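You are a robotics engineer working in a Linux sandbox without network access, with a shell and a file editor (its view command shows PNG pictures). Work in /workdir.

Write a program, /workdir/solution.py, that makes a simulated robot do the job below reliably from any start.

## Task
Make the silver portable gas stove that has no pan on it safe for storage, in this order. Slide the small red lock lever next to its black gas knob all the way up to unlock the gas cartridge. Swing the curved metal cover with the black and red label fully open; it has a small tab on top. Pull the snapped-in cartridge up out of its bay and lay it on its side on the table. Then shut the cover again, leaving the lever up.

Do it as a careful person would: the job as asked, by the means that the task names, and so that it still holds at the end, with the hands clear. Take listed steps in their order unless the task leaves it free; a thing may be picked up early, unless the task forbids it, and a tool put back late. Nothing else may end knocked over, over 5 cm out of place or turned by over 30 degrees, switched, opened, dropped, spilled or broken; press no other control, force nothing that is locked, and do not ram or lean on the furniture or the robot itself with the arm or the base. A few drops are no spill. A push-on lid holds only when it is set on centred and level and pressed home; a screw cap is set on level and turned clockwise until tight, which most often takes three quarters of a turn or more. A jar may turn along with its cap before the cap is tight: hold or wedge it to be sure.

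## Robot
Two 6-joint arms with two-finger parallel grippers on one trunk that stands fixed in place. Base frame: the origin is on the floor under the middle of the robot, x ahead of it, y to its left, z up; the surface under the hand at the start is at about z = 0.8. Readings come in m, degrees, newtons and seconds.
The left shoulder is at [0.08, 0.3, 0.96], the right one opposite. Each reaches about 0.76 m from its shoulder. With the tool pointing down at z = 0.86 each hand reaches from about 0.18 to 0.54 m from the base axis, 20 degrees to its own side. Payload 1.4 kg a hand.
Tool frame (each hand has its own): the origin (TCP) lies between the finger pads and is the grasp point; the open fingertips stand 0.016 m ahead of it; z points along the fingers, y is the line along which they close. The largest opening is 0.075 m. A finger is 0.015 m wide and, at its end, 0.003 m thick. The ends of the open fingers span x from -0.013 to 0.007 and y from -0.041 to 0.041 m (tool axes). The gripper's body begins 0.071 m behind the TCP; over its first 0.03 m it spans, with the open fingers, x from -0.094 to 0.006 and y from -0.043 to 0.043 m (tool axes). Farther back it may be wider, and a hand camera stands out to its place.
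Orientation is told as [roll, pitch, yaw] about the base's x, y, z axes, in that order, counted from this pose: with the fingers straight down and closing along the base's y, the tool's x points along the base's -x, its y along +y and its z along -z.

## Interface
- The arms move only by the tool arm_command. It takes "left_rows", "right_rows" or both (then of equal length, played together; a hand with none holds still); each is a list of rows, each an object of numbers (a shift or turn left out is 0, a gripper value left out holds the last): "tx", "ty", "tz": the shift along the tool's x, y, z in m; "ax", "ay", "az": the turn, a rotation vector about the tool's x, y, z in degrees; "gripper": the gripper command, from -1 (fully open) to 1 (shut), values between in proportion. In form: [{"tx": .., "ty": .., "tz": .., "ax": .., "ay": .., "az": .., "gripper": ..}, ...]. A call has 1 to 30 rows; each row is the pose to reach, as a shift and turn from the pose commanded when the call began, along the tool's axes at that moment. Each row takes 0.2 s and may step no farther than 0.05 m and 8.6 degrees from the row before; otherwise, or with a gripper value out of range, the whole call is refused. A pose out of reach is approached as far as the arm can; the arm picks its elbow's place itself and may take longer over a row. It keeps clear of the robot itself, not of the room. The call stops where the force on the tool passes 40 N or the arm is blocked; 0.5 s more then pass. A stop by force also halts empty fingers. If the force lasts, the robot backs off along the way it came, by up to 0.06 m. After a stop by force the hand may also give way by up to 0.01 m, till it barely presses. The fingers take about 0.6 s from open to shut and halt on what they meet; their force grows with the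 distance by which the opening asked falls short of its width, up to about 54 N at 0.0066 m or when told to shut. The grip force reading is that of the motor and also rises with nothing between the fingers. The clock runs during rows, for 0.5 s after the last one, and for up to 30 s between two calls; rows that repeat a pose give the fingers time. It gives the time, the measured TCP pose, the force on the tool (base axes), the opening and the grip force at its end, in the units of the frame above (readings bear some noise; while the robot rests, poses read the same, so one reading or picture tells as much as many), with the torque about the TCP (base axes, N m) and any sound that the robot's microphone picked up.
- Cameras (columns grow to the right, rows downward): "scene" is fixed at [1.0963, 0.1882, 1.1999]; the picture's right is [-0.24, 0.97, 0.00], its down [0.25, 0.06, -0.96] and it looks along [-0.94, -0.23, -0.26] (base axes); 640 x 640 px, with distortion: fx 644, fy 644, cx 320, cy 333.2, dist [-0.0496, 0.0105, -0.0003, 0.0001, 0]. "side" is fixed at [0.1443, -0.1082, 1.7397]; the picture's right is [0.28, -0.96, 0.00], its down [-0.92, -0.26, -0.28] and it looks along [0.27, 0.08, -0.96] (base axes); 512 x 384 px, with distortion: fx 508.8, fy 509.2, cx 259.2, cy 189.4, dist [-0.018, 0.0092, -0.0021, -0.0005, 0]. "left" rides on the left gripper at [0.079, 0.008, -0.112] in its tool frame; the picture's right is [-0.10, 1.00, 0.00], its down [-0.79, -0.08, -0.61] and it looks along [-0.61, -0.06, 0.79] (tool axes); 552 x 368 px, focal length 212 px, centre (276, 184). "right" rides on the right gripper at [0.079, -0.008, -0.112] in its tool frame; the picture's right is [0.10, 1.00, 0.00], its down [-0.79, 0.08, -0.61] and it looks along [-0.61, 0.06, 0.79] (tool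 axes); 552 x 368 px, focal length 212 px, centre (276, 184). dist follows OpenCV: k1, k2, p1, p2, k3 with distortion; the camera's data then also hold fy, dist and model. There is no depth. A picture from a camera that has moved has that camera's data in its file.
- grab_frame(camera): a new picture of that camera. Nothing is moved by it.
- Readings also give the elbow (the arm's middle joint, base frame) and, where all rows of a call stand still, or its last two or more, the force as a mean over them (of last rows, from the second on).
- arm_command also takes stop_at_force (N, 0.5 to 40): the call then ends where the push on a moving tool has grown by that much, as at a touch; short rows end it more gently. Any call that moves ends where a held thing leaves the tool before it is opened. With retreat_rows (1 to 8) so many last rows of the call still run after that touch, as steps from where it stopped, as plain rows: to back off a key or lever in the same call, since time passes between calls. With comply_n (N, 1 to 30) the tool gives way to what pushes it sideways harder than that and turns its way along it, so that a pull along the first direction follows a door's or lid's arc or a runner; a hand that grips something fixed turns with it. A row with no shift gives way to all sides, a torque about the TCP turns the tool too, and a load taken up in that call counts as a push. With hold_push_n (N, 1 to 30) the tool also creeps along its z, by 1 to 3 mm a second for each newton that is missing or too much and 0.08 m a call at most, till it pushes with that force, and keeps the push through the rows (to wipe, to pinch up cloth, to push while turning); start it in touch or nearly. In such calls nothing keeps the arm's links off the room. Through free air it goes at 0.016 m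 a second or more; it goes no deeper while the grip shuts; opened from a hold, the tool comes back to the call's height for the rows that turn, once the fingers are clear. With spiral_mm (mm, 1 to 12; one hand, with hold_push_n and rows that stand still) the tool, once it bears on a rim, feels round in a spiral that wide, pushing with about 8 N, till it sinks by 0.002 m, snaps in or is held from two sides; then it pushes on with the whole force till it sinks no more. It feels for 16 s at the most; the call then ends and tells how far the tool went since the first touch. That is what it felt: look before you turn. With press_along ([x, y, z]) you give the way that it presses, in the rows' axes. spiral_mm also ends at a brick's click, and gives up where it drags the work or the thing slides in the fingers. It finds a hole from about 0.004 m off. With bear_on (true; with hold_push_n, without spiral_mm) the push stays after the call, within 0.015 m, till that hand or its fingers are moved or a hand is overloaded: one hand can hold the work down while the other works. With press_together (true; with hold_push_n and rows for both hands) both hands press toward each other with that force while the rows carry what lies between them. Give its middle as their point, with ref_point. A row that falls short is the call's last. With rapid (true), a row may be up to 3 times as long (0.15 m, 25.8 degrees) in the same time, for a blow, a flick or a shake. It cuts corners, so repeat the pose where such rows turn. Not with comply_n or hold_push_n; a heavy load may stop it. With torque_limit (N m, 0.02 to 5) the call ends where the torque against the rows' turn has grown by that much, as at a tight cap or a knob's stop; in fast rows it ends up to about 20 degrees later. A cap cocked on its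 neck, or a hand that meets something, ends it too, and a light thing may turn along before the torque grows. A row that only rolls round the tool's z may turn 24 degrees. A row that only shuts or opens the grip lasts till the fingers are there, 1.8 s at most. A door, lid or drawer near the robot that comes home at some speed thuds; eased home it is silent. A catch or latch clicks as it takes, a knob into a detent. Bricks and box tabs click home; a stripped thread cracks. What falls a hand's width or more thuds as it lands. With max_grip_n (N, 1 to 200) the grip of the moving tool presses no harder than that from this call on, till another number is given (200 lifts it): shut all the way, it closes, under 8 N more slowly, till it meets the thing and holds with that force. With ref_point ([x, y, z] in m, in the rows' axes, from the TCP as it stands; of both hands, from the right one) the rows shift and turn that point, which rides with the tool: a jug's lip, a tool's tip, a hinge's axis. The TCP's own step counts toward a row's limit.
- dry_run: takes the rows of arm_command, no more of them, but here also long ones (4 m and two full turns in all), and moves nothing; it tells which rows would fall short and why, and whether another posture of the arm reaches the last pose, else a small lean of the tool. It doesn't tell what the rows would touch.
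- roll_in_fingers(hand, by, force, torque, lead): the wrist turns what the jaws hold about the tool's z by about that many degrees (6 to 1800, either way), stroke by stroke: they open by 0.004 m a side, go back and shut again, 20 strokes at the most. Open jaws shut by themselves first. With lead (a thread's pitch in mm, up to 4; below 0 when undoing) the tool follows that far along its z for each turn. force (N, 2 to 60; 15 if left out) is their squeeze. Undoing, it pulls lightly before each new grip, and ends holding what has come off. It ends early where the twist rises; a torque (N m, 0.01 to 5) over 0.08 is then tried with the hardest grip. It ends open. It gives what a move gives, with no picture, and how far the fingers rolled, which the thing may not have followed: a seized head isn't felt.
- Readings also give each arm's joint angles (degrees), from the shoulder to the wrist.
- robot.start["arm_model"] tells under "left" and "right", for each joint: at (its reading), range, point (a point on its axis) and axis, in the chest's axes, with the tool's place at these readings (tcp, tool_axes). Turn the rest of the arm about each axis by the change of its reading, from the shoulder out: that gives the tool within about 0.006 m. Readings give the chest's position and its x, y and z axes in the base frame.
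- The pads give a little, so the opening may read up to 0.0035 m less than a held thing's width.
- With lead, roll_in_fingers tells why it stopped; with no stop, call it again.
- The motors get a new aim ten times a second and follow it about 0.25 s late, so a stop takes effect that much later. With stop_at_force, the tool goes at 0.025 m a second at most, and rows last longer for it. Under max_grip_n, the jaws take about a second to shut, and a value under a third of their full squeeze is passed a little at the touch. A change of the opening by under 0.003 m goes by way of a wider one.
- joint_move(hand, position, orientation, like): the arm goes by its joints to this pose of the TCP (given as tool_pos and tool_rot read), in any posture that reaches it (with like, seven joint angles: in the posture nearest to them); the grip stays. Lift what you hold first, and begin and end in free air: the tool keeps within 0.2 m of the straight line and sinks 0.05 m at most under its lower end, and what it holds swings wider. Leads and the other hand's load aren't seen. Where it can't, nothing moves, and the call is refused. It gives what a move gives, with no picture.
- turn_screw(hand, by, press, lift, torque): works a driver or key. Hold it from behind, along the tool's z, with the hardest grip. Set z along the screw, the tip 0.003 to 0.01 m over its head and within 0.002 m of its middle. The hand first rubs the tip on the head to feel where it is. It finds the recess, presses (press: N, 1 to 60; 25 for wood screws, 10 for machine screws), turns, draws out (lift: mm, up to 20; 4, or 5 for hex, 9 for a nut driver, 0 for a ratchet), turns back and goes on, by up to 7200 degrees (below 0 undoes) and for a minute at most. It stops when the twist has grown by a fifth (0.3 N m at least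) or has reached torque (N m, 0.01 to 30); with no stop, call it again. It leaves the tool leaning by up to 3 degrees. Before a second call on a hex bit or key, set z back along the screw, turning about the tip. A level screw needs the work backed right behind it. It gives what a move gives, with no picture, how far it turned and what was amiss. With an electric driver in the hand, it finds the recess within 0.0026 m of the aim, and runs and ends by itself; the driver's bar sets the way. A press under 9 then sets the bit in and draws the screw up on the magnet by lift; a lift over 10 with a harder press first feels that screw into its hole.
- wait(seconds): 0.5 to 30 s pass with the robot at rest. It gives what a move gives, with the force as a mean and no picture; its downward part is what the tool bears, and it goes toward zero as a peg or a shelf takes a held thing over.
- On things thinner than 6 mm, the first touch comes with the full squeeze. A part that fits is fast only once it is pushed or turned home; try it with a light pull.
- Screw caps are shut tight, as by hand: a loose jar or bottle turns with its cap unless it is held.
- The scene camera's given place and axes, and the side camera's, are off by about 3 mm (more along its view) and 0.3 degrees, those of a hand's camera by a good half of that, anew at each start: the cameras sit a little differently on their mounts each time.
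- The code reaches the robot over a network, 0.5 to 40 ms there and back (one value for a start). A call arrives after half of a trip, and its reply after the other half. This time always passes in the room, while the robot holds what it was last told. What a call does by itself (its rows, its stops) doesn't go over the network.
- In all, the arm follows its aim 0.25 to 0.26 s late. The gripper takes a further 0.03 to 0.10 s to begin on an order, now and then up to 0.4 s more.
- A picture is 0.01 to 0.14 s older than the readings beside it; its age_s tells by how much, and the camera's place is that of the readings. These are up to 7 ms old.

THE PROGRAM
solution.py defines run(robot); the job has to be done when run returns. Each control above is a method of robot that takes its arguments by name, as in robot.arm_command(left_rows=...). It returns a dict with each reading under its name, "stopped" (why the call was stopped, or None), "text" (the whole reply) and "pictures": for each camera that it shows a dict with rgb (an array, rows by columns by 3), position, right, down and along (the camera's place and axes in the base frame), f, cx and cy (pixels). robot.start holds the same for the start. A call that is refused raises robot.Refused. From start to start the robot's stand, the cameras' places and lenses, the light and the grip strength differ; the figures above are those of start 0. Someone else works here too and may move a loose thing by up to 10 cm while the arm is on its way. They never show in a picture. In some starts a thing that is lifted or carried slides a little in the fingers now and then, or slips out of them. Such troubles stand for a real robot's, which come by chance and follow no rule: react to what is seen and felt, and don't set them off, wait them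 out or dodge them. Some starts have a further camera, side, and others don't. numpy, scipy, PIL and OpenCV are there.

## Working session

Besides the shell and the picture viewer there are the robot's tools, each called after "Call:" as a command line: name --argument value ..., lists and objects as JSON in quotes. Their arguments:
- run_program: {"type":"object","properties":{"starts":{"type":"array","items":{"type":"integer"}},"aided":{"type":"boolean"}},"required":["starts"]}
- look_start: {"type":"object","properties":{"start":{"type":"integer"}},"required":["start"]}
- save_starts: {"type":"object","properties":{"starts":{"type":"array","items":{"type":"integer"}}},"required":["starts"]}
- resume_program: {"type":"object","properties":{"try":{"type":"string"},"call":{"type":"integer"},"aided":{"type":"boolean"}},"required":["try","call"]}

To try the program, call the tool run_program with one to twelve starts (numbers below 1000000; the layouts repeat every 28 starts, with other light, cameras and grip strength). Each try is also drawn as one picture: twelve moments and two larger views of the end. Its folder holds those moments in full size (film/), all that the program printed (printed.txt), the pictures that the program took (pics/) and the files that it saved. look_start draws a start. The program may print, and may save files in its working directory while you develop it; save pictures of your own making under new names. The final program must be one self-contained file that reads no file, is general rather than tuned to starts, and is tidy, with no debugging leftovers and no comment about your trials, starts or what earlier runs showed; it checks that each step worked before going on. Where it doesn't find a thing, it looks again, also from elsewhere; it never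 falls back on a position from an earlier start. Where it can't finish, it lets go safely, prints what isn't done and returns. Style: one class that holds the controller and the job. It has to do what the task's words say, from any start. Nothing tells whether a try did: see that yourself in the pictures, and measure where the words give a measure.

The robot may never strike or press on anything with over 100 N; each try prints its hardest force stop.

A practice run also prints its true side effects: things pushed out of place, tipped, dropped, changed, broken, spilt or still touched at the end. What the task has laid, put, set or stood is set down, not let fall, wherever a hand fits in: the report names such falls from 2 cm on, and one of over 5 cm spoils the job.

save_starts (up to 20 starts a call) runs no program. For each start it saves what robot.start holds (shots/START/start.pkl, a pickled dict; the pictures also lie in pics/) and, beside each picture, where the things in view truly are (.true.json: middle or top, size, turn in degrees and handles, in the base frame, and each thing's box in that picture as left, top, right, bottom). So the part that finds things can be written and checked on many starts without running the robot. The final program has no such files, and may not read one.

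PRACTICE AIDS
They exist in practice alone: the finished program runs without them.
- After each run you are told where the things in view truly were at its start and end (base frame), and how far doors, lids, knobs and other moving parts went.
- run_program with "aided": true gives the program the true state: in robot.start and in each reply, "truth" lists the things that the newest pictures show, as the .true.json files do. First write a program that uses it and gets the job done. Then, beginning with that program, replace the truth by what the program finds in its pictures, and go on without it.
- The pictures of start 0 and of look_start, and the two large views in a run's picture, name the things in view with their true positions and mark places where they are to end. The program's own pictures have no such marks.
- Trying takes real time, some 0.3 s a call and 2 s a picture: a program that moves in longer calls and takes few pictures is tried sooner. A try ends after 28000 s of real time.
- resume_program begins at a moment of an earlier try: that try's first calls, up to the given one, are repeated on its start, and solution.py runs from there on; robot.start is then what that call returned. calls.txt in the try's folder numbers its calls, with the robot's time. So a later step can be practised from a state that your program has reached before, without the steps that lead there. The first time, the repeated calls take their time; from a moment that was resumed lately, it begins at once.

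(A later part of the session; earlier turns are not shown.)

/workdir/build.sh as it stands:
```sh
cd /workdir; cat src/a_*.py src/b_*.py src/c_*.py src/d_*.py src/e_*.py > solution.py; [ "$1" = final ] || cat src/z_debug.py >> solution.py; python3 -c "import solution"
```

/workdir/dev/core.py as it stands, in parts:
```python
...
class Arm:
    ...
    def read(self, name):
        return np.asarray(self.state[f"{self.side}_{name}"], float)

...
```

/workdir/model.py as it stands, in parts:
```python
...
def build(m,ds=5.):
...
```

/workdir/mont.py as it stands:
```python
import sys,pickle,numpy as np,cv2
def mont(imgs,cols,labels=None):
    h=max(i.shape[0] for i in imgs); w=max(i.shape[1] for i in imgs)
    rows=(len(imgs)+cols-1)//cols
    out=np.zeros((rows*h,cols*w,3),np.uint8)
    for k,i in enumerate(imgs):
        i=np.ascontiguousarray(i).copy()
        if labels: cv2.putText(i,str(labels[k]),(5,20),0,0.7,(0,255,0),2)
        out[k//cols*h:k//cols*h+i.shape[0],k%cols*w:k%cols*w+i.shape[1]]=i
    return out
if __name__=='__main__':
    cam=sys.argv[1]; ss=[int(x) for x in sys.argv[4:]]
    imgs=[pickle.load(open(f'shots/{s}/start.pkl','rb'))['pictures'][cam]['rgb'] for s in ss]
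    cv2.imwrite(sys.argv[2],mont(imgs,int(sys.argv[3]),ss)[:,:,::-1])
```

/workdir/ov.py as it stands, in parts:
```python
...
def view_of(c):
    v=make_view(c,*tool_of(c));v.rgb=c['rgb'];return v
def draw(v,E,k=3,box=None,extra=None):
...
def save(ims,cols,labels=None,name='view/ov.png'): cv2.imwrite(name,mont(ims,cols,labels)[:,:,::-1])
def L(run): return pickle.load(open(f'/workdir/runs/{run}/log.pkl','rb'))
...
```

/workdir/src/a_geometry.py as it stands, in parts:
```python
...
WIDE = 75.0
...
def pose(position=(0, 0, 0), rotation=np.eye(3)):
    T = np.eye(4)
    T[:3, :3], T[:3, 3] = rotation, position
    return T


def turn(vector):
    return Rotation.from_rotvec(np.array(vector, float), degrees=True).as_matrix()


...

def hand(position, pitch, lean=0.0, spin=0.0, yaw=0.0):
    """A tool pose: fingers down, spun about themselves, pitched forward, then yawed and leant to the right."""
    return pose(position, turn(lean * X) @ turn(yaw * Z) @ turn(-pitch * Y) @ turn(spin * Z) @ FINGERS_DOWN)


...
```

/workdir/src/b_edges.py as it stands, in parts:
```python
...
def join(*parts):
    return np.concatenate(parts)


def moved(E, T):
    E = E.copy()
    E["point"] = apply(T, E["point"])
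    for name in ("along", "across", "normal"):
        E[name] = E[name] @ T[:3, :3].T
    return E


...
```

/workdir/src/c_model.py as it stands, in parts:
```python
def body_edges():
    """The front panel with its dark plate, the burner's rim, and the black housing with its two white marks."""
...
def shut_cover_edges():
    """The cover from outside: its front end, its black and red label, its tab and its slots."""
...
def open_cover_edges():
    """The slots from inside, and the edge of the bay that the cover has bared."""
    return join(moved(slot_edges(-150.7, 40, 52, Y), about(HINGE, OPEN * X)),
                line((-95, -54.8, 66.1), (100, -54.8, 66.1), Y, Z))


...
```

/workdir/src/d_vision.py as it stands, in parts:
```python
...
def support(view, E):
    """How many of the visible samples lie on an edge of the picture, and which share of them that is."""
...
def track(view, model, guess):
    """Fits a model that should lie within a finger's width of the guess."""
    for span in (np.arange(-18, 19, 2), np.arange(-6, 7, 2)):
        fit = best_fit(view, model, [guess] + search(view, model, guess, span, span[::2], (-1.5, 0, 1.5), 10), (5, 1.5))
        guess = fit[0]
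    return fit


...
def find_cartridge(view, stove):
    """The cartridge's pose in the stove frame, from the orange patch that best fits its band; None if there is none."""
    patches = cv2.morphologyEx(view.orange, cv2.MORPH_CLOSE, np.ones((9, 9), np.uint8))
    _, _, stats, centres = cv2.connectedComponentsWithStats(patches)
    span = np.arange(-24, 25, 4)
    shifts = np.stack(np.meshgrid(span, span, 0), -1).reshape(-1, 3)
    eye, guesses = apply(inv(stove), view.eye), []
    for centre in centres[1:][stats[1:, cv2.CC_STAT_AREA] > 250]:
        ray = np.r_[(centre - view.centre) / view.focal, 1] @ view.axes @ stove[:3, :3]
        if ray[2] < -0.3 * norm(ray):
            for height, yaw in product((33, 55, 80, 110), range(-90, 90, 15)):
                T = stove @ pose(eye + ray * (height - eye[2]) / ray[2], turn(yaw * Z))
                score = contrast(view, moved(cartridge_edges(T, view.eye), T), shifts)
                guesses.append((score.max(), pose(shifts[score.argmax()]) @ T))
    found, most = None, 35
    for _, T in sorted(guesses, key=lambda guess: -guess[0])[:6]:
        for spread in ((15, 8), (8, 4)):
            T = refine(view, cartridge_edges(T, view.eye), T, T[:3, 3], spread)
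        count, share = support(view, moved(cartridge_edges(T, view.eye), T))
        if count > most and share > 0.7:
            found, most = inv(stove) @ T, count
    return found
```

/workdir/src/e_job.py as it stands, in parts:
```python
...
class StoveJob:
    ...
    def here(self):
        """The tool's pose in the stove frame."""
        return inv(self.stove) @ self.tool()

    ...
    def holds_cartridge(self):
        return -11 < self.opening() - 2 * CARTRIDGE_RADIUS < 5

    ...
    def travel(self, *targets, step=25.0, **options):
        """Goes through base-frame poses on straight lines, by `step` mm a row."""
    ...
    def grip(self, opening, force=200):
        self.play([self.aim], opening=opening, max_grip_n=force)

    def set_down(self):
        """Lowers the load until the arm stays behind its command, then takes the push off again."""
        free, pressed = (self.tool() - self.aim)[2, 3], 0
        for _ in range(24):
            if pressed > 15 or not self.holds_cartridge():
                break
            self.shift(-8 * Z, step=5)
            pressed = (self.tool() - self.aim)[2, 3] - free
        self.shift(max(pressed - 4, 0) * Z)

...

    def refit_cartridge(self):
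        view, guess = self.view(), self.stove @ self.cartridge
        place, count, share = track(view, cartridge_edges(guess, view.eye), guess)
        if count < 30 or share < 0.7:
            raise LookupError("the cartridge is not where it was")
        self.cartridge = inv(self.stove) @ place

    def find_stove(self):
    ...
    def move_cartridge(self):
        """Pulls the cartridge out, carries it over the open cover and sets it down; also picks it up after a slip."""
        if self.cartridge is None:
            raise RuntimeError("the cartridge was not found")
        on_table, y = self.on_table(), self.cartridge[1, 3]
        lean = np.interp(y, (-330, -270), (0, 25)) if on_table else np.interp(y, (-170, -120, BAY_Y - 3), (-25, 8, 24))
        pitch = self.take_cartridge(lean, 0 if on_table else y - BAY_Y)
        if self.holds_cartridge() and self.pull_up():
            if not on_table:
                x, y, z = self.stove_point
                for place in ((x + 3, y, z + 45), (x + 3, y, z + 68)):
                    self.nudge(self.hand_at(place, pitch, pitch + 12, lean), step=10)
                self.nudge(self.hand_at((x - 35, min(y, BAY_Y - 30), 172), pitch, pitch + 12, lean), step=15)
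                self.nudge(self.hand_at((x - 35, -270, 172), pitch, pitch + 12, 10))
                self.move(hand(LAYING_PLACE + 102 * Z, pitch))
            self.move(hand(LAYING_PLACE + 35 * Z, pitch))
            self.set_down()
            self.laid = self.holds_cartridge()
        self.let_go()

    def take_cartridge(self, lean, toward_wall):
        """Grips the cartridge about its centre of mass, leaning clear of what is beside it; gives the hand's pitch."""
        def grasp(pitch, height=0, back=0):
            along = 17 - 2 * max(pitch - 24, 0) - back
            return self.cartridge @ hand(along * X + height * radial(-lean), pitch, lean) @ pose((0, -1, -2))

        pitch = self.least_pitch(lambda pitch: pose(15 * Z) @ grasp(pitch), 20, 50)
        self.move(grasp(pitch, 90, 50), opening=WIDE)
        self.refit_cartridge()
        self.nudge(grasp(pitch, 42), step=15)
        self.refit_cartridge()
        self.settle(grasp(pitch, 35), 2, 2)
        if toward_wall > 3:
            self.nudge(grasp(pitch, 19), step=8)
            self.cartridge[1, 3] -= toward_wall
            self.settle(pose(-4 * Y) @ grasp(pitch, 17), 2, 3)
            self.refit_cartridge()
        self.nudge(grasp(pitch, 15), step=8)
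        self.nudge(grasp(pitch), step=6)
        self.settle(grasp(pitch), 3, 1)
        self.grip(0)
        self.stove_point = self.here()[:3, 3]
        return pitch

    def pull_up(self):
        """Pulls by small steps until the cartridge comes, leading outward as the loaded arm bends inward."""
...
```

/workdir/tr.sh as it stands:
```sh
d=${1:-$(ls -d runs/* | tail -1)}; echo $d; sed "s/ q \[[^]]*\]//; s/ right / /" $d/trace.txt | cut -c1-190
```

```bash
cd /workdir && for s in 17 18; do sh tr.sh runs/016_start$s | awk '/== move_cart/,/== shut/' | cut -c1-170; cat runs/016_start$s/printed.txt; done
```

```text
== move_cartridge
#47 t=57.4 n=6 [ -42.  -138.3  142.6] F [-1.9, -0.5, 1.7] w 0.0747
#48 pic 8 lev=0.0 lid=105.0 knob=0.0 st=[0.501, 0.052, 0.849] can=[0.51, -0.049, 0.852]
  track 66 0.97 d [ -6.1 -13.5   4.1] at [-41.6 -51.   91.7] rot [-0.8  4.5 -3. ]
#49 t=59.3 n=6 [  12.6 -108.5   86.4] F [-7.2, -1.1, -1.0] w 0.0747
#50 pic 9 lev=0.0 lid=105.0 knob=0.0 st=[0.501, 0.052, 0.849] can=[0.51, -0.049, 0.852]
  track 61 1.0 d [-2.3 -5.8 -5.5] at [ 12.3 -28.5  30.9] rot [-1.1  4.7 -2.9]
#51 t=60.2 n=1 [ 20.5 -98.6  90.5] F [-10.0, -4.4, -1.0] w 0.0747
#52 t=61.0 n=1 [ 18.  -94.6  90.4] F [-3.2, -2.2, 0.3] w 0.0747
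#53 t=62.1 n=3 [ 16.  -87.1  75.5] F [-0.2, -1.2, 2.3] w 0.0747
#54 t=63.4 n=4 [ 15.8 -81.1  57.8] F [0.0, -0.6, 1.7] w 0.0747
#55 t=64.9 n=1 [ 15.7 -80.   57.9] F [2.8, -0.8, 2.5] w 0.0653
== pull_up
#56 t=66.2 n=4 [ 16.5 -79.8  60.4] F [-9.1, -4.9, -7.3] w 0.0653
#57 t=67.1 n=2 [ 16.3 -79.1  65.5] F [-8.7, -3.7, -8.6] w 0.0653
#58 t=68.1 n=2 [ 16.8 -79.2  70.5] F [-9.6, -4.4, -9.3] w 0.0653
#59 t=69.0 n=2 [ 19.7 -79.1  87.6] F [-8.4, -3.7, -6.2] w 0.0653 heard: pop
#60 t=69.9 n=2 [ 19.8 -81.9  99.7] F [9.7, 4.4, -2.5] w 0.0653
#61 t=71.1 n=3 [ 19.5 -81.9 120.5] F [-1.8, -0.3, -6.7] w 0.0653
#62 t=72.8 n=6 [ -16.2 -124.2  176.8] F [6.2, 1.7, -1.9] w 0.0653
#63 t=74.6 n=6 [ -18.8 -269.5  177. ] F [5.4, 0.9, -2.1] w 0.0644
#64 t=75.9 n=4 [  -6.8 -330.   131. ] F [-4.0, 0.6, -3.0] w 0.0644
#65 t=77.0 n=3 [  -7.4 -329.1   62.7] F [0.6, -0.1, -0.9] w 0.0644
== set_down
#66 t=78.0 n=2 [  -6.5 -329.2   56.6] F [-0.4, -0.2, -1.7] w 0.0644
#67 t=78.9 n=2 [  -6.8 -328.9   48.5] F [0.4, 0.4, -0.3] w 0.0644
#68 t=79.9 n=2 [  -6.5 -328.9   39.9] F [-0.2, -0.6, -1.2] w 0.0644
#69 t=80.8 n=2 [  -6.8 -328.9   34.7] F [0.4, 0.7, -0.1] w 0.0644
#70 t=81.8 n=2 [  -5.3 -328.8   32.2] F [3.3, 1.4, 1.3] w 0.0644
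#71 t=82.8 n=2 [  -5.  -328.7   30.7] F [1.0, 1.8, 6.1] w 0.0644
#72 t=83.5 n=1 [  -5.  -328.7   30.9] F [1.1, 0.9, 0.1] w 0.0644
#73 t=84.4 n=1 [  -4.8 -329.1   31. ] F [-1.8, 0.8, 0.4] w 0.0749
#74 t=86.8 n=9 [ -15.9 -332.7  116.5] F [-0.7, 0.4, -2.9] w 0.0749
#75 t=89.5 n=11 [-148.9 -137.3  215.1] F [-6.6, -4.8, -4.9] w 0.0749
#76 pic 10 lev=0.0004 lid=105.0 knob=-0.0 st=[0.5, 0.052, 0.849] can=[0.477, -0.299, 0.832]
  track 198 0.82 d [-10.9  -5.8   9.4] at [-154.5 -132.6  223. ] rot [-0.5  3.1 -1.9]
  survey rise 26.0 cover 105.0 laid True (array([ -27.7, -354.7,   25.6]), [1.0, 0.02, 0.04])
== shut_cover
Done: lever up, cartridge on the table, cover shut.
== move_cartridge
#47 t=57.1 n=6 [ -40.6 -140.1  138. ] F [-9.9, -2.9, -2.3] w 0.0751
#48 pic 8 lev=0.0 lid=105.0 knob=0.0 st=[0.55, 0.052, 0.849] can=[0.56, -0.049, 0.852]
  track 66 0.97 d [0.5 1.9 2.9] at [-36.6 -38.2  89. ] rot [ 1.6 -2.5 -2.2]
#49 t=58.9 n=5 [  17.  -119.    90.2] F [-8.1, -2.3, -1.2] w 0.0751
#50 pic 9 lev=0.0 lid=105.0 knob=0.0 st=[0.55, 0.052, 0.849] can=[0.56, -0.049, 0.852]
  track 67 1.0 d [ 3.1 -1.   3.1] at [ 24.1 -17.6  44.6] rot [ 1.6 -2.4 -2.2]
#51 t=59.9 n=1 [   9.4 -119.7   74.6] F [11.7, 1.4, 1.2] w 0.0751
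#52 t=60.6 n=1 [   8.3 -118.6   73.9] F [-1.5, -1.2, -1.5] w 0.0751
#53 t=61.7 n=3 [  11.9 -108.7   72.8] F [4.3, 0.5, 2.0] w 0.0751
#54 t=63.2 n=5 [   9.4 -102.3   47.7] F [1.8, 0.5, 2.8] w 0.0751
#55 t=64.6 n=1 [   9.4 -100.7   47.9] F [-6.2, -2.8, 0.8] w 0.0654
== pull_up
#56 t=65.9 n=4 [   9.6 -100.    52. ] F [-9.9, -3.5, -6.0] w 0.0655
#57 t=66.9 n=2 [  9.7 -99.5  55.6] F [-10.0, -3.2, -8.2] w 0.0655
#58 t=67.8 n=2 [  11.1 -101.1   74.5] F [-8.7, -3.7, -4.8] w 0.0655 heard: pop
#59 t=68.8 n=2 [  10.  -102.7   79.5] F [14.9, 5.6, -2.0] w 0.0655
#60 t=70.2 n=4 [  13.7 -101.2  112.3] F [13.7, 4.5, -1.1] w 0.0655
#61 t=71.7 n=5 [ -20.4 -129.4  170.7] F [2.8, 1.2, -3.9] w 0.0655
#62 t=73.4 n=6 [ -25.4 -265.8  177.2] F [10.1, 1.3, -0.4] w 0.0655
#63 t=74.7 n=4 [  -8.1 -329.5  124.2] F [-4.4, 0.2, -3.6] w 0.0655
#64 t=75.9 n=3 [  -5.5 -330.1   62.5] F [0.3, -1.0, -1.4] w 0.0654
== set_down
#65 t=76.8 n=2 [  -6.6 -330.2   55.6] F [0.1, 0.6, -0.8] w 0.0654
#66 t=77.7 n=2 [  -7.  -331.1   48.1] F [-1.4, 0.7, -1.1] w 0.0654
#67 t=78.6 n=2 [  -6.3 -331.2   40. ] F [-0.1, -0.5, -0.4] w 0.0654
#68 t=79.5 n=2 [  -6.9 -331.1   34. ] F [-1.4, -0.2, -0.5] w 0.0655
#69 t=80.4 n=2 [  -6.7 -330.3   33.1] F [0.5, -0.2, 3.0] w 0.0655
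#70 t=81.4 n=2 [  -6.8 -330.3   32.6] F [0.6, -0.4, 5.8] w 0.0655
#71 t=82.1 n=1 [  -6.9 -330.3   33.8] F [-1.5, -0.4, -0.2] w 0.0654
#72 t=83.2 n=1 [  -2.3 -329.6   34.5] F [1.2, 0.7, 0.0] w 0.0753
#73 t=85.5 n=9 [ -11.1 -329.   117.5] F [0.9, -0.6, -0.9] w 0.0753
#74 t=88.2 n=11 [-149.5 -136.6  213.5] F [-0.8, -0.5, -1.7] w 0.0753
#75 pic 10 lev=0.0 lid=105.0 knob=-0.0 st=[0.55, 0.052, 0.849] can=[0.534, -0.269, 0.833]
  track 218 0.91 d [13.7 11.2 -8.7] at [-151.4 -136.9  215.6] rot [ 2.4 -2.4 -2.2]
  survey rise 26.0 cover 105.0 laid True (array([ -21.8, -322.8,   28.1]), [1.0, 0.02, 0.02])
== shut_cover
Done: lever up, cartridge on the table, cover shut.
```

```bash
cd /workdir && python3 - <<'E'
s=open('src/e_job.py').read()
s=s.replace('''    def refit_cartridge(self):
        view, guess''','''    def refit_cartridge(self):
        """Fits the cartridge anew from where the hand is; the stove frame shifts along with it."""
        view, guess''')
s=s.replace('''        self.cartridge = inv(self.stove) @ place
''','''        self.stove = pose((place - guess)[:3, 3]) @ self.stove
        self.cartridge = inv(self.stove) @ place
''')
s=s.replace('''        if self.holds_cartridge() and self.pull_up():
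            if not on_table:
                x, y, z = self.stove_point
''','''        x, y, z = self.here()[:3, 3]
        if self.holds_cartridge() and self.pull_up():
            if not on_table:
''').replace('''        self.stove_point = self.here()[:3, 3]
''','')
open('src/e_job.py','w').write(s)
E
sh build.sh
```

```text
(no output)
```

Call:
resume_program --try "014_start17" --call 67 --aided true

```text
start 17: the program ran to its end; ended at 147 s after 52 calls; force stops 0; side effects: none; picture: runs/017_start17/film.png
truly, at the start (base frame, m): spare gas stove lock lever middle [0.376, -0.017, 0.832], slid to 0.026 (shut 0.0, open 0.026); spare gas stove cartridge lid middle [0.506, -0.06, 0.873], turned to -0.0 degrees (shut 0.0, open 105.0); spare gas stove middle [0.5, 0.052, 0.849], turned -90.0 degrees; spare gas stove gas knob middle [0.377, -0.054, 0.847], turned to -0.0 degrees (shut 0.0, open -150.0); gas cartridge middle [0.51, -0.049, 0.852], turned -90.0 degrees; steel bowl middle [0.64, -0.595, 0.83], turned 90.0 degrees; tea towel middle [0.75, 0.518, 0.803], its own corners [[0.934, 0.435, 0.801], [0.932, 0.439, 0.803], [0.926, 0.437, 0.804], [0.921, 0.436, 0.806]], 27% lying open
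truly, at the end (base frame, m): spare gas stove lock lever middle [0.376, -0.017, 0.858], slid to 0.0001 (shut 0.0, open 0.026); spare gas stove cartridge lid middle [0.506, -0.061, 0.873], turned to -0.0 degrees (shut 0.0, open 105.0); spare gas stove middle [0.5, 0.052, 0.849], turned -90.0 degrees; spare gas stove gas knob middle [0.377, -0.054, 0.847], turned to -0.0 degrees (shut 0.0, open -150.0); gas cartridge middle [0.481, -0.274, 0.833], turned -90.0 degrees; tea towel middle [0.75, 0.518, 0.803], its own corners [[0.934, 0.435, 0.801], [0.932, 0.439, 0.803], [0.926, 0.437, 0.804], [0.921, 0.436, 0.806]], 27% lying open
truly, parts that move: spare gas stove lock lever slides from 0 (shut) to 26 (open) mm: 26 at the start, -0 to 26 on the way, 0.1 at the end; spare gas stove cartridge lid turns from 0 (shut) to 105 (open) degrees: -0 at the start, -0 to 105 on the way, -0 at the end; spare gas stove gas knob turns from 0 (shut) to -150 (open) degrees: -0 at the start, -0 to -0 on the way, -0 at the end
Done: lever up, cartridge on the table, cover shut.
```

Call:
resume_program --try "014_start18" --call 66 --aided true

```text
start 18: the program ran to its end; ended at 137 s after 45 calls; force stops 0; side effects: none; picture: runs/018_start18/film.png
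truly, at the start (base frame, m): spare gas stove lock lever middle [0.426, -0.017, 0.832], slid to 0.026 (shut 0.0, open 0.026); spare gas stove cartridge lid middle [0.556, -0.06, 0.873], turned to -0.0 degrees (shut 0.0, open 105.0); spare gas stove middle [0.55, 0.052, 0.849], turned -90.0 degrees; spare gas stove gas knob middle [0.427, -0.054, 0.847], turned to -0.0 degrees (shut 0.0, open -150.0); gas cartridge middle [0.56, -0.049, 0.852], turned -90.0 degrees; steel bowl middle [0.69, -0.595, 0.83], turned 90.0 degrees
truly, at the end (base frame, m): spare gas stove lock lever middle [0.425, -0.017, 0.858], slid to 0.0 (shut 0.0, open 0.026); spare gas stove cartridge lid middle [0.555, -0.061, 0.873], turned to -0.0 degrees (shut 0.0, open 105.0); spare gas stove middle [0.55, 0.052, 0.849], turned -90.0 degrees; spare gas stove gas knob middle [0.426, -0.054, 0.847], turned to -0.0 degrees (shut 0.0, open -150.0); gas cartridge middle [0.547, -0.278, 0.832], turned -90.0 degrees
truly, parts that move: spare gas stove lock lever slides from 0 (shut) to 26 (open) mm: 26 at the start, -0 to 26 on the way, 0 at the end; spare gas stove cartridge lid turns from 0 (shut) to 105 (open) degrees: -0 at the start, -0 to 105 on the way, -0 at the end; spare gas stove gas knob turns from 0 (shut) to -150 (open) degrees: -0 at the start, -0 to -0 on the way, -0 at the end
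Done: lever up, cartridge on the table, cover shut.
```

```bash
cd /workdir && for d in runs/017* runs/018*; do sh tr.sh $d | awk '1;/== shut/{exit}' | cut -c1-170; cat $d/printed.txt; done
```

```text
runs/017_start17
#1 t=86.1 n=0 [ 361.4  -70.8 1024.2] F [0.8, 0.2, -0.3] w 0.0749
#2 t=87.0 n=2 [ 398.6  -89.3 1024.6] F [-2.2, -0.6, -2.4] w 0.0749
#3 pic 0 lev=0.0004 lid=105.0 knob=-0.0 st=[0.5, 0.052, 0.849] can=[0.516, -0.041, 0.851]
  track 196 0.75 d [-11.1  -5.1  14.7] at [-111.9 -126.   233.9] rot [ 0.6  3.9 -2.3]
  survey rise 26.0 cover 105.0 laid False (array([  2.1, -92.9,  52.3]), [1.0, 0.01, 0.01])
== move_cartridge
#4 t=90.6 n=5 [ -33.1 -131.4  142.8] F [1.7, -0.1, 1.9] w 0.0749
#5 pic 1 lev=0.0004 lid=105.0 knob=-0.0 st=[0.5, 0.052, 0.849] can=[0.516, -0.041, 0.851]
  track 61 0.9 d [ -3.7 -11.6   2. ] at [-38. -50.  93.] rot [-0.5  4.5 -2.7]
#6 t=92.5 n=6 [  19.2 -113.3   86.3] F [-9.8, -3.2, -0.7] w 0.0749
#7 pic 2 lev=0.0004 lid=105.0 knob=-0.0 st=[0.5, 0.052, 0.849] can=[0.516, -0.041, 0.851]
  track 51 0.88 d [-3.4 -5.3 -5.1] at [ 12.7 -25.   29.9] rot [-0.   4.6 -2.8]
#8 t=93.5 n=1 [  18.3 -113.2   83.8] F [-1.3, -0.9, 0.7] w 0.0749
#9 t=94.2 n=1 [  20.5 -111.2   84.2] F [-9.0, -3.5, -1.1] w 0.0749
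#10 t=95.4 n=3 [  20.1 -100.    75.6] F [-0.5, -1.0, 2.1] w 0.0749
#11 t=96.1 n=1 [  17.5 -106.    64.4] F [2.9, 1.8, 1.3] w 0.0749
#12 t=97.0 n=1 [  18.6 -109.    65.6] F [5.9, 3.1, -0.4] w 0.0749
#13 t=97.8 n=1 [  19.3 -112.    66.9] F [5.9, 3.0, -0.2] w 0.0749
#14 pic 3 lev=0.0003 lid=105.0 knob=-0.0 st=[0.5, 0.052, 0.849] can=[0.516, -0.045, 0.852]
  track 49 0.89 d [-1.5 -3.1 -0. ] at [ 15.2 -13.8  15.4] rot [-0.   4.5 -2.9]
#15 t=98.8 n=1 [  17.5 -115.2   66.9] F [-3.9, -0.4, -0.8] w 0.0749
#16 t=100.1 n=4 [  21.1 -105.1   61.8] F [3.7, 0.8, 1.6] w 0.0749
#17 t=100.8 n=1 [  21.5 -102.6   56.8] F [0.2, -0.4, 2.8] w 0.0749
#18 t=102.3 n=1 [  21.6 -101.1   57.8] F [1.7, 0.3, 3.1] w 0.0649
== pull_up
#19 t=103.6 n=4 [  19.  -104.3   62.8] F [-6.1, -2.1, -2.7] w 0.0649
#20 t=104.6 n=2 [  17.6 -106.    69.5] F [-6.8, -2.6, -3.4] w 0.0649
#21 t=105.5 n=2 [  21.1 -104.7   83.3] F [-8.4, -3.5, -5.0] w 0.0649
#22 t=106.9 n=3 [  22.1 -103.9   85.7] F [13.2, 4.0, -2.9] w 0.0649
#23 t=108.2 n=4 [  21.9 -102.   117.1] F [-5.1, -2.0, -7.4] w 0.0649
#24 t=109.8 n=5 [  -2.9 -123.7  176.8] F [7.3, 3.1, -1.0] w 0.0649
#25 t=111.5 n=6 [ -16.  -267.8  176.5] F [11.4, 1.0, 0.6] w 0.0649
#26 t=112.9 n=4 [  -5.4 -327.5  130.5] F [-0.7, 0.7, -1.3] w 0.0649
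#27 t=114.0 n=3 [  -6.2 -328.9   63.2] F [1.1, 1.2, -1.2] w 0.0649
== set_down
#28 t=115.0 n=2 [  -5.9 -328.5   56.6] F [-0.9, 1.2, -0.6] w 0.0649
#29 t=115.9 n=2 [  -5.7 -328.5   48.8] F [-0.8, 0.4, -0.9] w 0.0649
#30 t=116.8 n=2 [  -6.6 -328.7   41.3] F [0.4, 0.9, -1.1] w 0.0649
#31 t=118.0 n=2 [  -6.2 -328.4   34.2] F [-6.2, -0.4, -2.2] w 0.0649
#32 t=118.9 n=2 [  -1.6 -328.1   32.5] F [4.5, 0.9, 1.9] w 0.0649
#33 t=119.8 n=2 [  -1.6 -328.2   32.1] F [3.2, 0.9, 8.0] w 0.0649
#34 t=120.6 n=1 [  -1.5 -328.1   32.5] F [-1.2, 1.2, -0.5] w 0.0649
#35 t=121.3 n=1 [  -0.9 -327.1   32.3] F [-1.5, -0.2, 0.8] w 0.0747
#36 t=123.6 n=9 [ -15.4 -332.4  118.2] F [0.0, 0.6, -3.3] w 0.0747
#37 t=126.6 n=11 [-149.7 -136.4  216. ] F [-6.7, -5.3, -4.4] w 0.0747
#38 pic 4 lev=0.0002 lid=105.0 knob=-0.0 st=[0.5, 0.052, 0.849] can=[0.481, -0.274, 0.833]
  track 203 0.85 d [-10.9  -7.1  10.3] at [-146.  -111.2  222.9] rot [-1.9  2.9 -2.8]
  survey rise 26.0 cover 105.0 laid True (array([ -23.1, -329.7,   24.8]), [1.0, 0.03, 0.05])
== shut_cover
Done: lever up, cartridge on the table, cover shut.
runs/018_start18
#1 t=84.0 n=0 [ 394.4  -77.3 1013.8] F [-4.3, -3.4, -3.3] w 0.0748
#2 t=84.7 n=1 [ 397.5  -89.7 1025.1] F [-5.7, -2.8, -3.9] w 0.0748
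#3 pic 0 lev=0.0 lid=105.0 knob=-0.0 st=[0.55, 0.052, 0.849] can=[0.563, -0.068, 0.852]
  track 218 0.92 d [-1.   0.8  1.7] at [-152.5 -143.8  222.4] rot [ 2.8 -2.5 -2.1]
  survey rise 26.0 cover 105.0 laid False (array([   1.8, -117.6,   50.5]), [1.0, -0.0, 0.01])
== move_cartridge
#4 t=88.1 n=6 [ -47.  -114.2  144.1] F [-2.1, 0.2, -0.4] w 0.0748
#5 pic 1 lev=0.0 lid=105.0 knob=-0.0 st=[0.55, 0.052, 0.849] can=[0.563, -0.068, 0.852]
  track 64 0.98 d [ 4.2 -3.2  2.2] at [-43.7 -23.5  94. ] rot [-12.1  -3.   -3.1]
#6 t=89.8 n=5 [   5.1 -113.4   96. ] F [-12.0, -7.3, -1.7] w 0.0748
#7 pic 2 lev=0.0 lid=105.0 knob=-0.0 st=[0.55, 0.052, 0.849] can=[0.563, -0.068, 0.852]
  track 62 1.0 d [3.1 0.2 2.8] at [ 7.1 -6.8 47.8] rot [-12.1  -2.8  -3.2]
#8 t=90.7 n=1 [   8.4 -112.9   91.4] F [-1.2, -1.1, 1.9] w 0.0748
#9 t=91.4 n=1 [   4.8 -116.6   81.5] F [-0.4, 0.4, -1.0] w 0.0748
#10 t=92.3 n=2 [   6.1 -116.9   67. ] F [9.4, 8.1, -0.3] w 0.0748
#11 t=93.5 n=3 [   6.3 -119.    58.1] F [-1.9, -1.3, 1.3] w 0.0748
#12 t=94.2 n=1 [   6.4 -118.7   54.9] F [-1.7, -1.2, 1.3] w 0.0748
#13 t=95.6 n=1 [   6.8 -118.    54.9] F [2.2, 1.3, 3.3] w 0.0657
== pull_up
#14 t=96.9 n=4 [   1.5 -120.8   61.8] F [-11.9, -6.0, -4.2] w 0.0657
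#15 t=97.9 n=2 [   4.  -119.7   74.2] F [-13.8, -7.1, -5.8] w 0.0657
#16 t=98.8 n=2 [   8.3 -117.2   86.2] F [-9.0, -4.6, -4.8] w 0.0657
#17 t=100.0 n=3 [   4.9 -121.5   85.4] F [5.3, 2.9, -3.6] w 0.0657
#18 t=101.3 n=4 [  11.2 -118.8  114.8] F [1.2, 2.6, -5.4] w 0.0657
#19 t=102.8 n=5 [ -22.7 -130.3  174.3] F [6.4, 1.3, -1.3] w 0.0657
#20 t=104.8 n=6 [ -32.8 -269.4  172.5] F [-0.7, 0.2, -4.7] w 0.0657
#21 t=106.1 n=4 [ -13.4 -329.1  122.2] F [-1.6, -0.1, -2.7] w 0.0657
#22 t=107.2 n=3 [ -11.1 -330.    58.5] F [1.0, -0.6, -1.0] w 0.0657
== set_down
#23 t=108.1 n=2 [ -11.4 -329.9   51.9] F [-0.3, -0.3, -0.9] w 0.0657
#24 t=109.0 n=2 [  -8.8 -330.3   48.2] F [-0.5, -0.8, 0.5] w 0.0657
#25 t=109.9 n=2 [  -3.9 -330.3   45.7] F [-0.6, 0.7, 0.7] w 0.0657
#26 t=110.9 n=2 [   0.2 -329.5   42.9] F [-0.8, -0.1, 2.2] w 0.0657
#27 t=111.6 n=1 [  -0.  -329.5   43.9] F [-2.3, -0.9, -3.5] w 0.0657
#28 t=112.5 n=1 [   0.  -329.4   43.9] F [-1.0, 0.0, -1.2] w 0.0748
#29 t=114.8 n=9 [ -16.1 -327.9  131.3] F [-0.7, -0.5, -2.4] w 0.0748
#30 t=117.3 n=10 [-150.9 -136.5  215.7] F [-6.4, -5.5, -4.2] w 0.0748
#31 pic 3 lev=0.0 lid=105.0 knob=-0.0 st=[0.55, 0.052, 0.849] can=[0.547, -0.278, 0.832]
  track 211 0.89 d [ 3.3  1.4 -2. ] at [-156.3 -136.8  211. ] rot [ 2.2 -2.7 -2.4]
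  survey rise 26.0 cover 105.0 laid True (array([  -3.9, -332.6,   24.7]), [1.0, 0.02, 0.04])
== shut_cover
Done: lever up, cartridge on the table, cover shut.
```

```bash
cd /workdir && python3 - <<'E'
s=open('src/a_geometry.py').read()
s=s.replace('''def hand(position''','''def unrolled(T):
    """The pose rolled about its own x axis until its y axis is level."""
    y = np.cross(Z, T[:3, 0]) / norm(T[:2, 0])
    return pose(T[:3, 3], np.column_stack([T[:3, 0], y, np.cross(T[:3, 0], y)]))


def hand(position''')
open('src/a_geometry.py','w').write(s)
s=open('src/d_vision.py').read()
s=s.replace("found, most = inv(stove) @ T, count","found, most = unrolled(inv(stove) @ T), count")
open('src/d_vision.py','w').write(s)
s=open('src/e_job.py').read()
s=s.replace("self.cartridge = inv(self.stove) @ place\n","self.cartridge = unrolled(inv(self.stove) @ place)\n").replace("pressed > 15","pressed > 19")
open('src/e_job.py','w').write(s)
E
cat > drop.sh <<'E'
sh build.sh; cat >> solution.py <<F
RESUME='''
j.travel(pose(($1))@j.aim@pose(rotation=turn((${2:-0,0,0}))));j.grip(WIDE);j.travel(pose(40*Z)@j.aim);s.wait(seconds=2)
'''
F
E
sh drop.sh 15,-45,-10
```

```text
(no output)
```

Call:
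resume_program --try "016_start18" --call 61 --aided true

```text
start 18: the program ran to its end; ended at 148 s after 47 calls; force stops 0; side effects: none; picture: runs/019_start18/film.png
truly, at the start (base frame, m): spare gas stove lock lever middle [0.426, -0.017, 0.832], slid to 0.026 (shut 0.0, open 0.026); spare gas stove cartridge lid middle [0.556, -0.06, 0.873], turned to -0.0 degrees (shut 0.0, open 105.0); spare gas stove middle [0.55, 0.052, 0.849], turned -90.0 degrees; spare gas stove gas knob middle [0.427, -0.054, 0.847], turned to -0.0 degrees (shut 0.0, open -150.0); gas cartridge middle [0.56, -0.049, 0.852], turned -90.0 degrees; steel bowl middle [0.69, -0.595, 0.83], turned 90.0 degrees
truly, at the end (base frame, m): spare gas stove lock lever middle [0.426, -0.017, 0.858], slid to 0.0 (shut 0.0, open 0.026); spare gas stove cartridge lid middle [0.555, -0.151, 0.853], turned to 105.0 degrees (shut 0.0, open 105.0); spare gas stove middle [0.55, 0.052, 0.849], turned -90.0 degrees; spare gas stove gas knob middle [0.426, -0.054, 0.847], turned to -0.0 degrees (shut 0.0, open -150.0); gas cartridge middle [0.535, -0.128, 0.858], turned 90.0 degrees
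truly, parts that move: spare gas stove lock lever slides from 0 (shut) to 26 (open) mm: 26 at the start, -0 to 26 on the way, 0 at the end; spare gas stove cartridge lid turns from 0 (shut) to 105 (open) degrees: -0 at the start, -0 to 105 on the way, 105 at the end; spare gas stove gas knob turns from 0 (shut) to -150 (open) degrees: -0 at the start, -0 to -0 on the way, -0 at the end
Not done: open the cover, move the cartridge, shut the cover
```

```bash
cd /workdir && sh tr.sh | awk '1;/== shut/{exit}' | cut -c1-170; sh drop.sh 10,-150,0
```

```text
runs/019_start18
#1 t=72.4 n=0 [524.7 -78.4 977.5] F [-7.6, -1.4, -3.8] w 0.0655
#2 t=73.4 n=2 [ 539.8 -123.5  965.6] F [-1.4, -0.5, -2.2] w 0.0655
#3 t=74.5 n=1 [ 542.  -120.7  971.1] F [-6.1, -1.3, -3.0] w 0.0748
#4 t=75.4 n=2 [ 543.3 -120.6 1019.4] F [-1.4, 0.3, -0.7] w 0.0748
#5 t=77.9 n=0 [ 543.3 -120.5 1018. ] F [-6.8, -1.8, -4.4] w 0.0748
#6 t=79.6 n=6 [ 403.1  -88.  1021.1] F [7.0, 4.8, 4.4] w 0.0748
#7 pic 0 lev=0.0 lid=105.0 knob=-0.0 st=[0.55, 0.052, 0.849] can=[0.535, -0.128, 0.858]
  track 213 0.89 d [ 3.9  9.8 -1. ] at [-149.5 -143.2  220. ] rot [ 3.1 -2.1 -1.8]
  survey rise 26.0 cover None laid False (array([ -19.2, -181.1,   54.3]), [1.0, 0.01, 0.06])
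== open_cover
#8 t=82.7 n=5 [-101.6  -81.8  185.4] F [0.0, -1.4, 1.8] w 0.0748
#9 pic 1 lev=0.0 lid=105.0 knob=-0.0 st=[0.55, 0.052, 0.849] can=[0.535, -0.128, 0.858]
  track 91 0.72 d [11.  -3.  -3.3] at [-90.6 -84.9 182.1] rot [ 4.3 -2.1 -1.8]
#10 t=84.9 n=7 [  -6.8 -108.8  153.8] F [-6.4, -3.8, -1.3] w 0.0748
#11 t=85.8 n=2 [ -4.2 -67.  155.6] F [-9.3, -8.3, -3.9] w 0.0001
#12 t=90.4 n=20 [  -2.  -191.7  112.3] F [4.1, 3.4, 0.8] w 0.0001
#13 t=91.5 n=3 [ -21.4 -176.1  163.8] F [-0.8, -0.9, -2.5] w 0.0001
#14 t=93.4 n=6 [-150.2 -138.4  215.3] F [-6.9, -5.8, -5.8] w 0.0749
#15 pic 2 lev=0.0 lid=105.0 knob=-0.0 st=[0.55, 0.052, 0.849] can=[0.535, -0.128, 0.858]
  track 216 0.91 d [ 1.9  0.  -1.9] at [-154.6 -137.5  213.4] rot [ 2.6 -2.6 -2. ]
  survey rise 26.0 cover None laid False (array([ -19.1, -179.9,   50.7]), [1.0, 0.0, 0.03])
== open_cover
#16 t=96.5 n=5 [-102.2  -79.9  185.5] F [-5.0, -8.7, -2.6] w 0.0749
#17 pic 3 lev=0.0 lid=105.0 knob=-0.0 st=[0.55, 0.052, 0.849] can=[0.535, -0.128, 0.858]
  track 102 0.75 d [ 3.  -1.8  3.5] at [-99.2 -81.6 189. ] rot [ 4.5 -2.  -1.4]
#18 t=98.8 n=7 [  -6.6 -109.1  152. ] F [-1.7, -0.2, 0.7] w 0.0749
#19 t=99.7 n=2 [ -4.  -65.7 153.6] F [-9.3, -8.0, -3.3] w 0.0
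#20 t=104.2 n=20 [  -0.6 -188.9  115.4] F [0.6, 1.2, 1.6] w 0.0
#21 t=105.3 n=3 [ -22.5 -176.8  164.2] F [-3.8, -2.8, -3.2] w 0.0
#22 t=107.0 n=6 [-148.9 -137.2  216.8] F [0.8, -0.4, -0.9] w 0.075
#23 pic 4 lev=0.0 lid=105.0 knob=-0.0 st=[0.55, 0.052, 0.849] can=[0.535, -0.128, 0.858]
  track 216 0.91 d [ 2.  -0.9 -2. ] at [-151.3 -138.4  211.9] rot [ 2.4 -2.5 -2.2]
  survey rise 26.0 cover None laid False (array([ -21.4, -180. ,   52.8]), [1.0, 0.0, 0.03])
== open_cover
#24 t=110.1 n=5 [-101.6  -80.3  186.5] F [0.4, -0.9, 1.6] w 0.075
#25 pic 5 lev=0.0 lid=105.0 knob=-0.0 st=[0.55, 0.052, 0.849] can=[0.535, -0.128, 0.858]
  track 96 0.74 d [ 6.4 -1.7 -0.1] at [-95.2 -82.  186.4] rot [ 4.  -2.2 -2.1]
#26 t=112.3 n=7 [  -6.2 -108.8  154.4] F [-7.9, -4.3, -1.0] w 0.075
#27 t=113.2 n=2 [ -2.1 -65.9 156.5] F [-9.1, -6.5, -3.1] w 0.0
#28 t=117.7 n=20 [  -3.4 -191.1  110.8] F [4.3, 2.5, 0.8] w 0.0
#29 t=118.8 n=3 [ -20.7 -176.9  162.9] F [-2.1, -1.7, -3.1] w 0.0
#30 t=120.6 n=6 [-148.3 -138.   216.8] F [-4.5, -3.7, -3.4] w 0.0748
#31 pic 6 lev=0.0 lid=105.0 knob=-0.0 st=[0.55, 0.052, 0.849] can=[0.535, -0.128, 0.858]
  track 217 0.91 d [ 1.  -0.  -0.9] at [-155.  -136.4  216. ] rot [ 2.5 -2.4 -2.1]
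  survey rise 26.0 cover None laid False (array([ -14.9, -180.7,   48. ]), [1.0, 0.01, 0.05])
== open_cover
#32 t=123.7 n=5 [-100.4  -79.8  186.6] F [-2.8, -4.1, -0.1] w 0.0748
#33 pic 7 lev=0.0 lid=105.0 knob=-0.0 st=[0.55, 0.052, 0.849] can=[0.535, -0.128, 0.858]
  track 96 0.74 d [ 4.7 -0.8  1.1] at [-95.6 -80.6 187.7] rot [ 4.3 -2.  -1.7]
#34 t=126.1 n=7 [  -5.2 -108.3  153.9] F [4.2, 4.0, 1.7] w 0.0748
#35 t=127.0 n=2 [ -4.  -67.1 156.2] F [-9.3, -7.4, -3.6] w 0.0001
#36 t=131.5 n=20 [  -1.1 -188.3  113.5] F [3.5, 2.6, 1.0] w 0.0001
#37 t=132.6 n=3 [ -21.3 -176.   163.3] F [-2.3, -2.5, -3.6] w 0.0001
#38 t=134.3 n=6 [-147.8 -138.3  216.6] F [-7.1, -4.0, -5.9] w 0.0747
#39 pic 8 lev=0.0 lid=105.0 knob=-0.0 st=[0.55, 0.052, 0.849] can=[0.535, -0.128, 0.858]
  track 219 0.92 d [14.  10.7 -8.9] at [-152.5 -138.   213.6] rot [ 2.4 -2.4 -2.2]
  survey rise 26.0 cover None laid False (array([ -20.5, -180.1,   52.3]), [1.0, 0.0, 0.03])
== open_cover
#40 t=137.5 n=5 [-99.9 -80.2 185.9] F [3.2, 4.0, 2.3] w 0.0747
#41 pic 9 lev=0.0 lid=105.0 knob=-0.0 st=[0.55, 0.052, 0.849] can=[0.535, -0.128, 0.858]
  track 91 0.73 d [ 7.  -2.6 -0.2] at [-92.9 -82.8 185.7] rot [ 4.1 -2.1 -2. ]
#42 t=139.8 n=7 [  -5.3 -108.   156.3] F [-1.6, 0.3, 1.7] w 0.0747
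#43 t=140.7 n=2 [ -2.2 -66.2 156.9] F [-8.9, -7.9, -3.3] w 0.0
#44 t=145.2 n=20 [  -2.3 -190.9  110.6] F [4.6, 2.9, 1.9] w 0.0
#45 t=146.3 n=3 [ -20.8 -177.9  163.1] F [0.4, -1.4, -2.8] w 0.0
#46 t=148.1 n=6 [-148.3 -139.5  216.5] F [-2.7, -3.5, -3.4] w 0.0747
#47 pic 10 lev=0.0 lid=105.0 knob=-0.0 st=[0.55, 0.052, 0.849] can=[0.535, -0.128, 0.858]
  track 218 0.91 d [ 0.2  0.2 -0.2] at [-155.8 -138.7  216.3] rot [ 2.5 -2.3 -2.1]
  survey rise 26.0 cover None laid False (array([ -15.4, -180.7,   49.1]), [1.0, 0.01, 0.05])
```

Call:
resume_program --try "016_start18" --call 61 --aided true

```text
start 18: the program ran to its end; ended at 127 s after 44 calls; force stops 0; side effects: none; picture: runs/020_start18/film.png
truly, at the start (base frame, m): spare gas stove lock lever middle [0.426, -0.017, 0.832], slid to 0.026 (shut 0.0, open 0.026); spare gas stove cartridge lid middle [0.556, -0.06, 0.873], turned to -0.0 degrees (shut 0.0, open 105.0); spare gas stove middle [0.55, 0.052, 0.849], turned -90.0 degrees; spare gas stove gas knob middle [0.427, -0.054, 0.847], turned to -0.0 degrees (shut 0.0, open -150.0); gas cartridge middle [0.56, -0.049, 0.852], turned -90.0 degrees; steel bowl middle [0.69, -0.595, 0.83], turned 90.0 degrees
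truly, at the end (base frame, m): spare gas stove lock lever middle [0.426, -0.017, 0.858], slid to 0.0 (shut 0.0, open 0.026); spare gas stove cartridge lid middle [0.556, -0.06, 0.873], turned to -0.0 degrees (shut 0.0, open 105.0); spare gas stove middle [0.55, 0.052, 0.849], turned -90.0 degrees; spare gas stove gas knob middle [0.426, -0.054, 0.847], turned to -0.0 degrees (shut 0.0, open -150.0); gas cartridge middle [0.545, -0.272, 0.833], turned 89.0 degrees
truly, parts that move: spare gas stove lock lever slides from 0 (shut) to 26 (open) mm: 26 at the start, 0 to 26 on the way, 0 at the end; spare gas stove cartridge lid turns from 0 (shut) to 105 (open) degrees: -0 at the start, -0 to 105 on the way, -0 at the end; spare gas stove gas knob turns from 0 (shut) to -150 (open) degrees: -0 at the start, -0 to -0 on the way, -0 at the end
Done: lever up, cartridge on the table, cover shut.
```

```bash
cd /workdir && sh tr.sh | awk '1;/== shut/{exit}' | cut -c1-170
```

```text
runs/020_start18
#1 t=72.4 n=0 [524.7 -78.4 977.5] F [-7.6, -1.4, -3.8] w 0.0655
#2 t=74.3 n=7 [ 532.8 -228.3  962.9] F [-5.7, 0.5, -6.7] w 0.0655
#3 t=75.5 n=1 [ 534.  -225.5  970.6] F [5.5, -0.6, -0.8] w 0.0748 heard: thud
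#4 t=76.4 n=2 [ 537.6 -225.9 1027.1] F [-12.0, 0.3, -5.7] w 0.0748
#5 t=78.9 n=0 [ 537.6 -225.8 1026.7] F [-6.2, 0.0, -4.4] w 0.0748
#6 t=81.0 n=8 [ 399.7  -89.9 1024.2] F [-6.2, -4.7, -5.1] w 0.0748
#7 pic 0 lev=0.0 lid=105.0 knob=-0.0 st=[0.55, 0.052, 0.849] can=[0.541, -0.213, 0.833]
  track 219 0.92 d [-1.6  1.6  2.2] at [-150.1 -144.7  220.9] rot [ 3.  -2.5 -1.9]
  survey rise 26.0 cover 105.0 laid False (array([ -29.5, -262.2,   39. ]), [0.99, 0.09, -0.06])
== move_cartridge
#8 t=85.0 n=9 [ -57.5 -304.9  125.4] F [-0.7, 1.4, -0.3] w 0.0748
#9 pic 1 lev=0.0 lid=105.0 knob=-0.0 st=[0.55, 0.052, 0.849] can=[0.541, -0.213, 0.833]
  track 64 0.94 d [-6.  15.6 11.4] at [-42.5 -24.3  95.9] rot [ 2.3 -2.3  4.1]
#10 t=86.9 n=6 [  -9.8 -282.5   80.2] F [-8.0, 0.7, -1.1] w 0.0748
#11 pic 2 lev=0.0 lid=105.0 knob=-0.0 st=[0.55, 0.052, 0.849] can=[0.541, -0.213, 0.833]
  track 63 0.94 d [ 2.1 -5.4  1.6] at [ 19.  -27.8  42.9] rot [ 2.3 -2.8  4.4]
#12 t=87.9 n=1 [  -8.  -278.8   72.7] F [2.3, -1.1, 1.5] w 0.0748
#13 t=88.6 n=1 [ -12.3 -276.6   66.9] F [3.6, -1.6, 0.3] w 0.0748
#14 t=89.5 n=2 [ -10.8 -265.9   59.3] F [4.3, -0.5, 1.3] w 0.0748
#15 t=90.8 n=4 [ -11.3 -262.3   45.6] F [1.1, -1.2, 3.1] w 0.0748
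#16 t=91.5 n=1 [ -13.3 -262.7   40.4] F [-3.6, -1.0, 0.7] w 0.0748
#17 t=93.0 n=1 [ -13.  -261.4   41.2] F [-2.3, -0.2, 2.9] w 0.0652
== pull_up
#18 t=94.3 n=4 [ -16.8 -263.    49.8] F [-8.0, -1.4, -3.2] w 0.0652
#19 t=95.2 n=2 [ -15.2 -262.7   57.9] F [-9.5, 0.4, -4.0] w 0.0652
#20 t=96.1 n=2 [ -11.8 -260.8   69.8] F [-6.3, 0.3, -5.1] w 0.0652
#21 t=97.4 n=4 [  -8.7 -330.7   50.5] F [-3.6, -0.4, -4.4] w 0.0652
== set_down
#22 t=98.3 n=2 [  -6.5 -331.    49.7] F [2.5, -1.0, -3.0] w 0.0652
#23 t=99.2 n=2 [  -3.9 -330.6   46.7] F [3.8, -0.4, -0.1] w 0.0652
#24 t=100.2 n=2 [  -2.6 -330.4   43.6] F [2.4, -0.8, 0.9] w 0.0652
#25 t=101.1 n=2 [  -2.3 -330.2   42.9] F [4.4, -0.5, 5.5] w 0.0652
#26 t=101.8 n=1 [  -4.7 -330.7   45.5] F [-0.4, -0.9, -4.8] w 0.0652
#27 t=102.7 n=1 [  -4.3 -330.9   46. ] F [0.6, 0.2, -1.3] w 0.0749
#28 t=105.0 n=9 [  -9.9 -328.1  141.9] F [4.9, -0.6, -1.2] w 0.0749
#29 t=107.6 n=10 [-150.  -135.1  215.7] F [-3.6, -2.7, -4.9] w 0.0749
#30 pic 3 lev=0.0 lid=105.0 knob=-0.0 st=[0.55, 0.052, 0.849] can=[0.545, -0.272, 0.833]
  track 221 0.91 d [11.9 10.9 -7.3] at [-143.6 -143.5  207.6] rot [ 2.4 -2.2 -2.1]
  survey rise 26.0 cover 105.0 laid True (array([ -10.6, -325.3,   28.5]), [1.0, -0.01, 0.03])
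== shut_cover
```

```bash
cd /workdir && sh build.sh && ls runs | tail -5 && python3 - <<'E'
from ov import *
ims=[]
for r,i in(('019_start18',0),('020_start18',0)):
    c=L(r)[i];v=view_of(c)
    S=track(v,body_edges(),c['stove'] if c['stove'] is not None else pose((550,52,800)))[0]
    print(r,support(v,moved(open_cover_edges(),S)),support(v,moved(shut_cover_edges(),S)))
    ims.append(draw(v,moved(join(body_edges(),open_cover_edges()),S),2.5,(90,40,450,260)))
save(ims,2)
E
```

```text
016_start18
017_start17
018_start18
019_start18
020_start18
019_start18 (34, 0.4788732394366197) (21, 0.12650602409638553)
020_start18 (67, 0.9178082191780822) (26, 0.1566265060240964)
```

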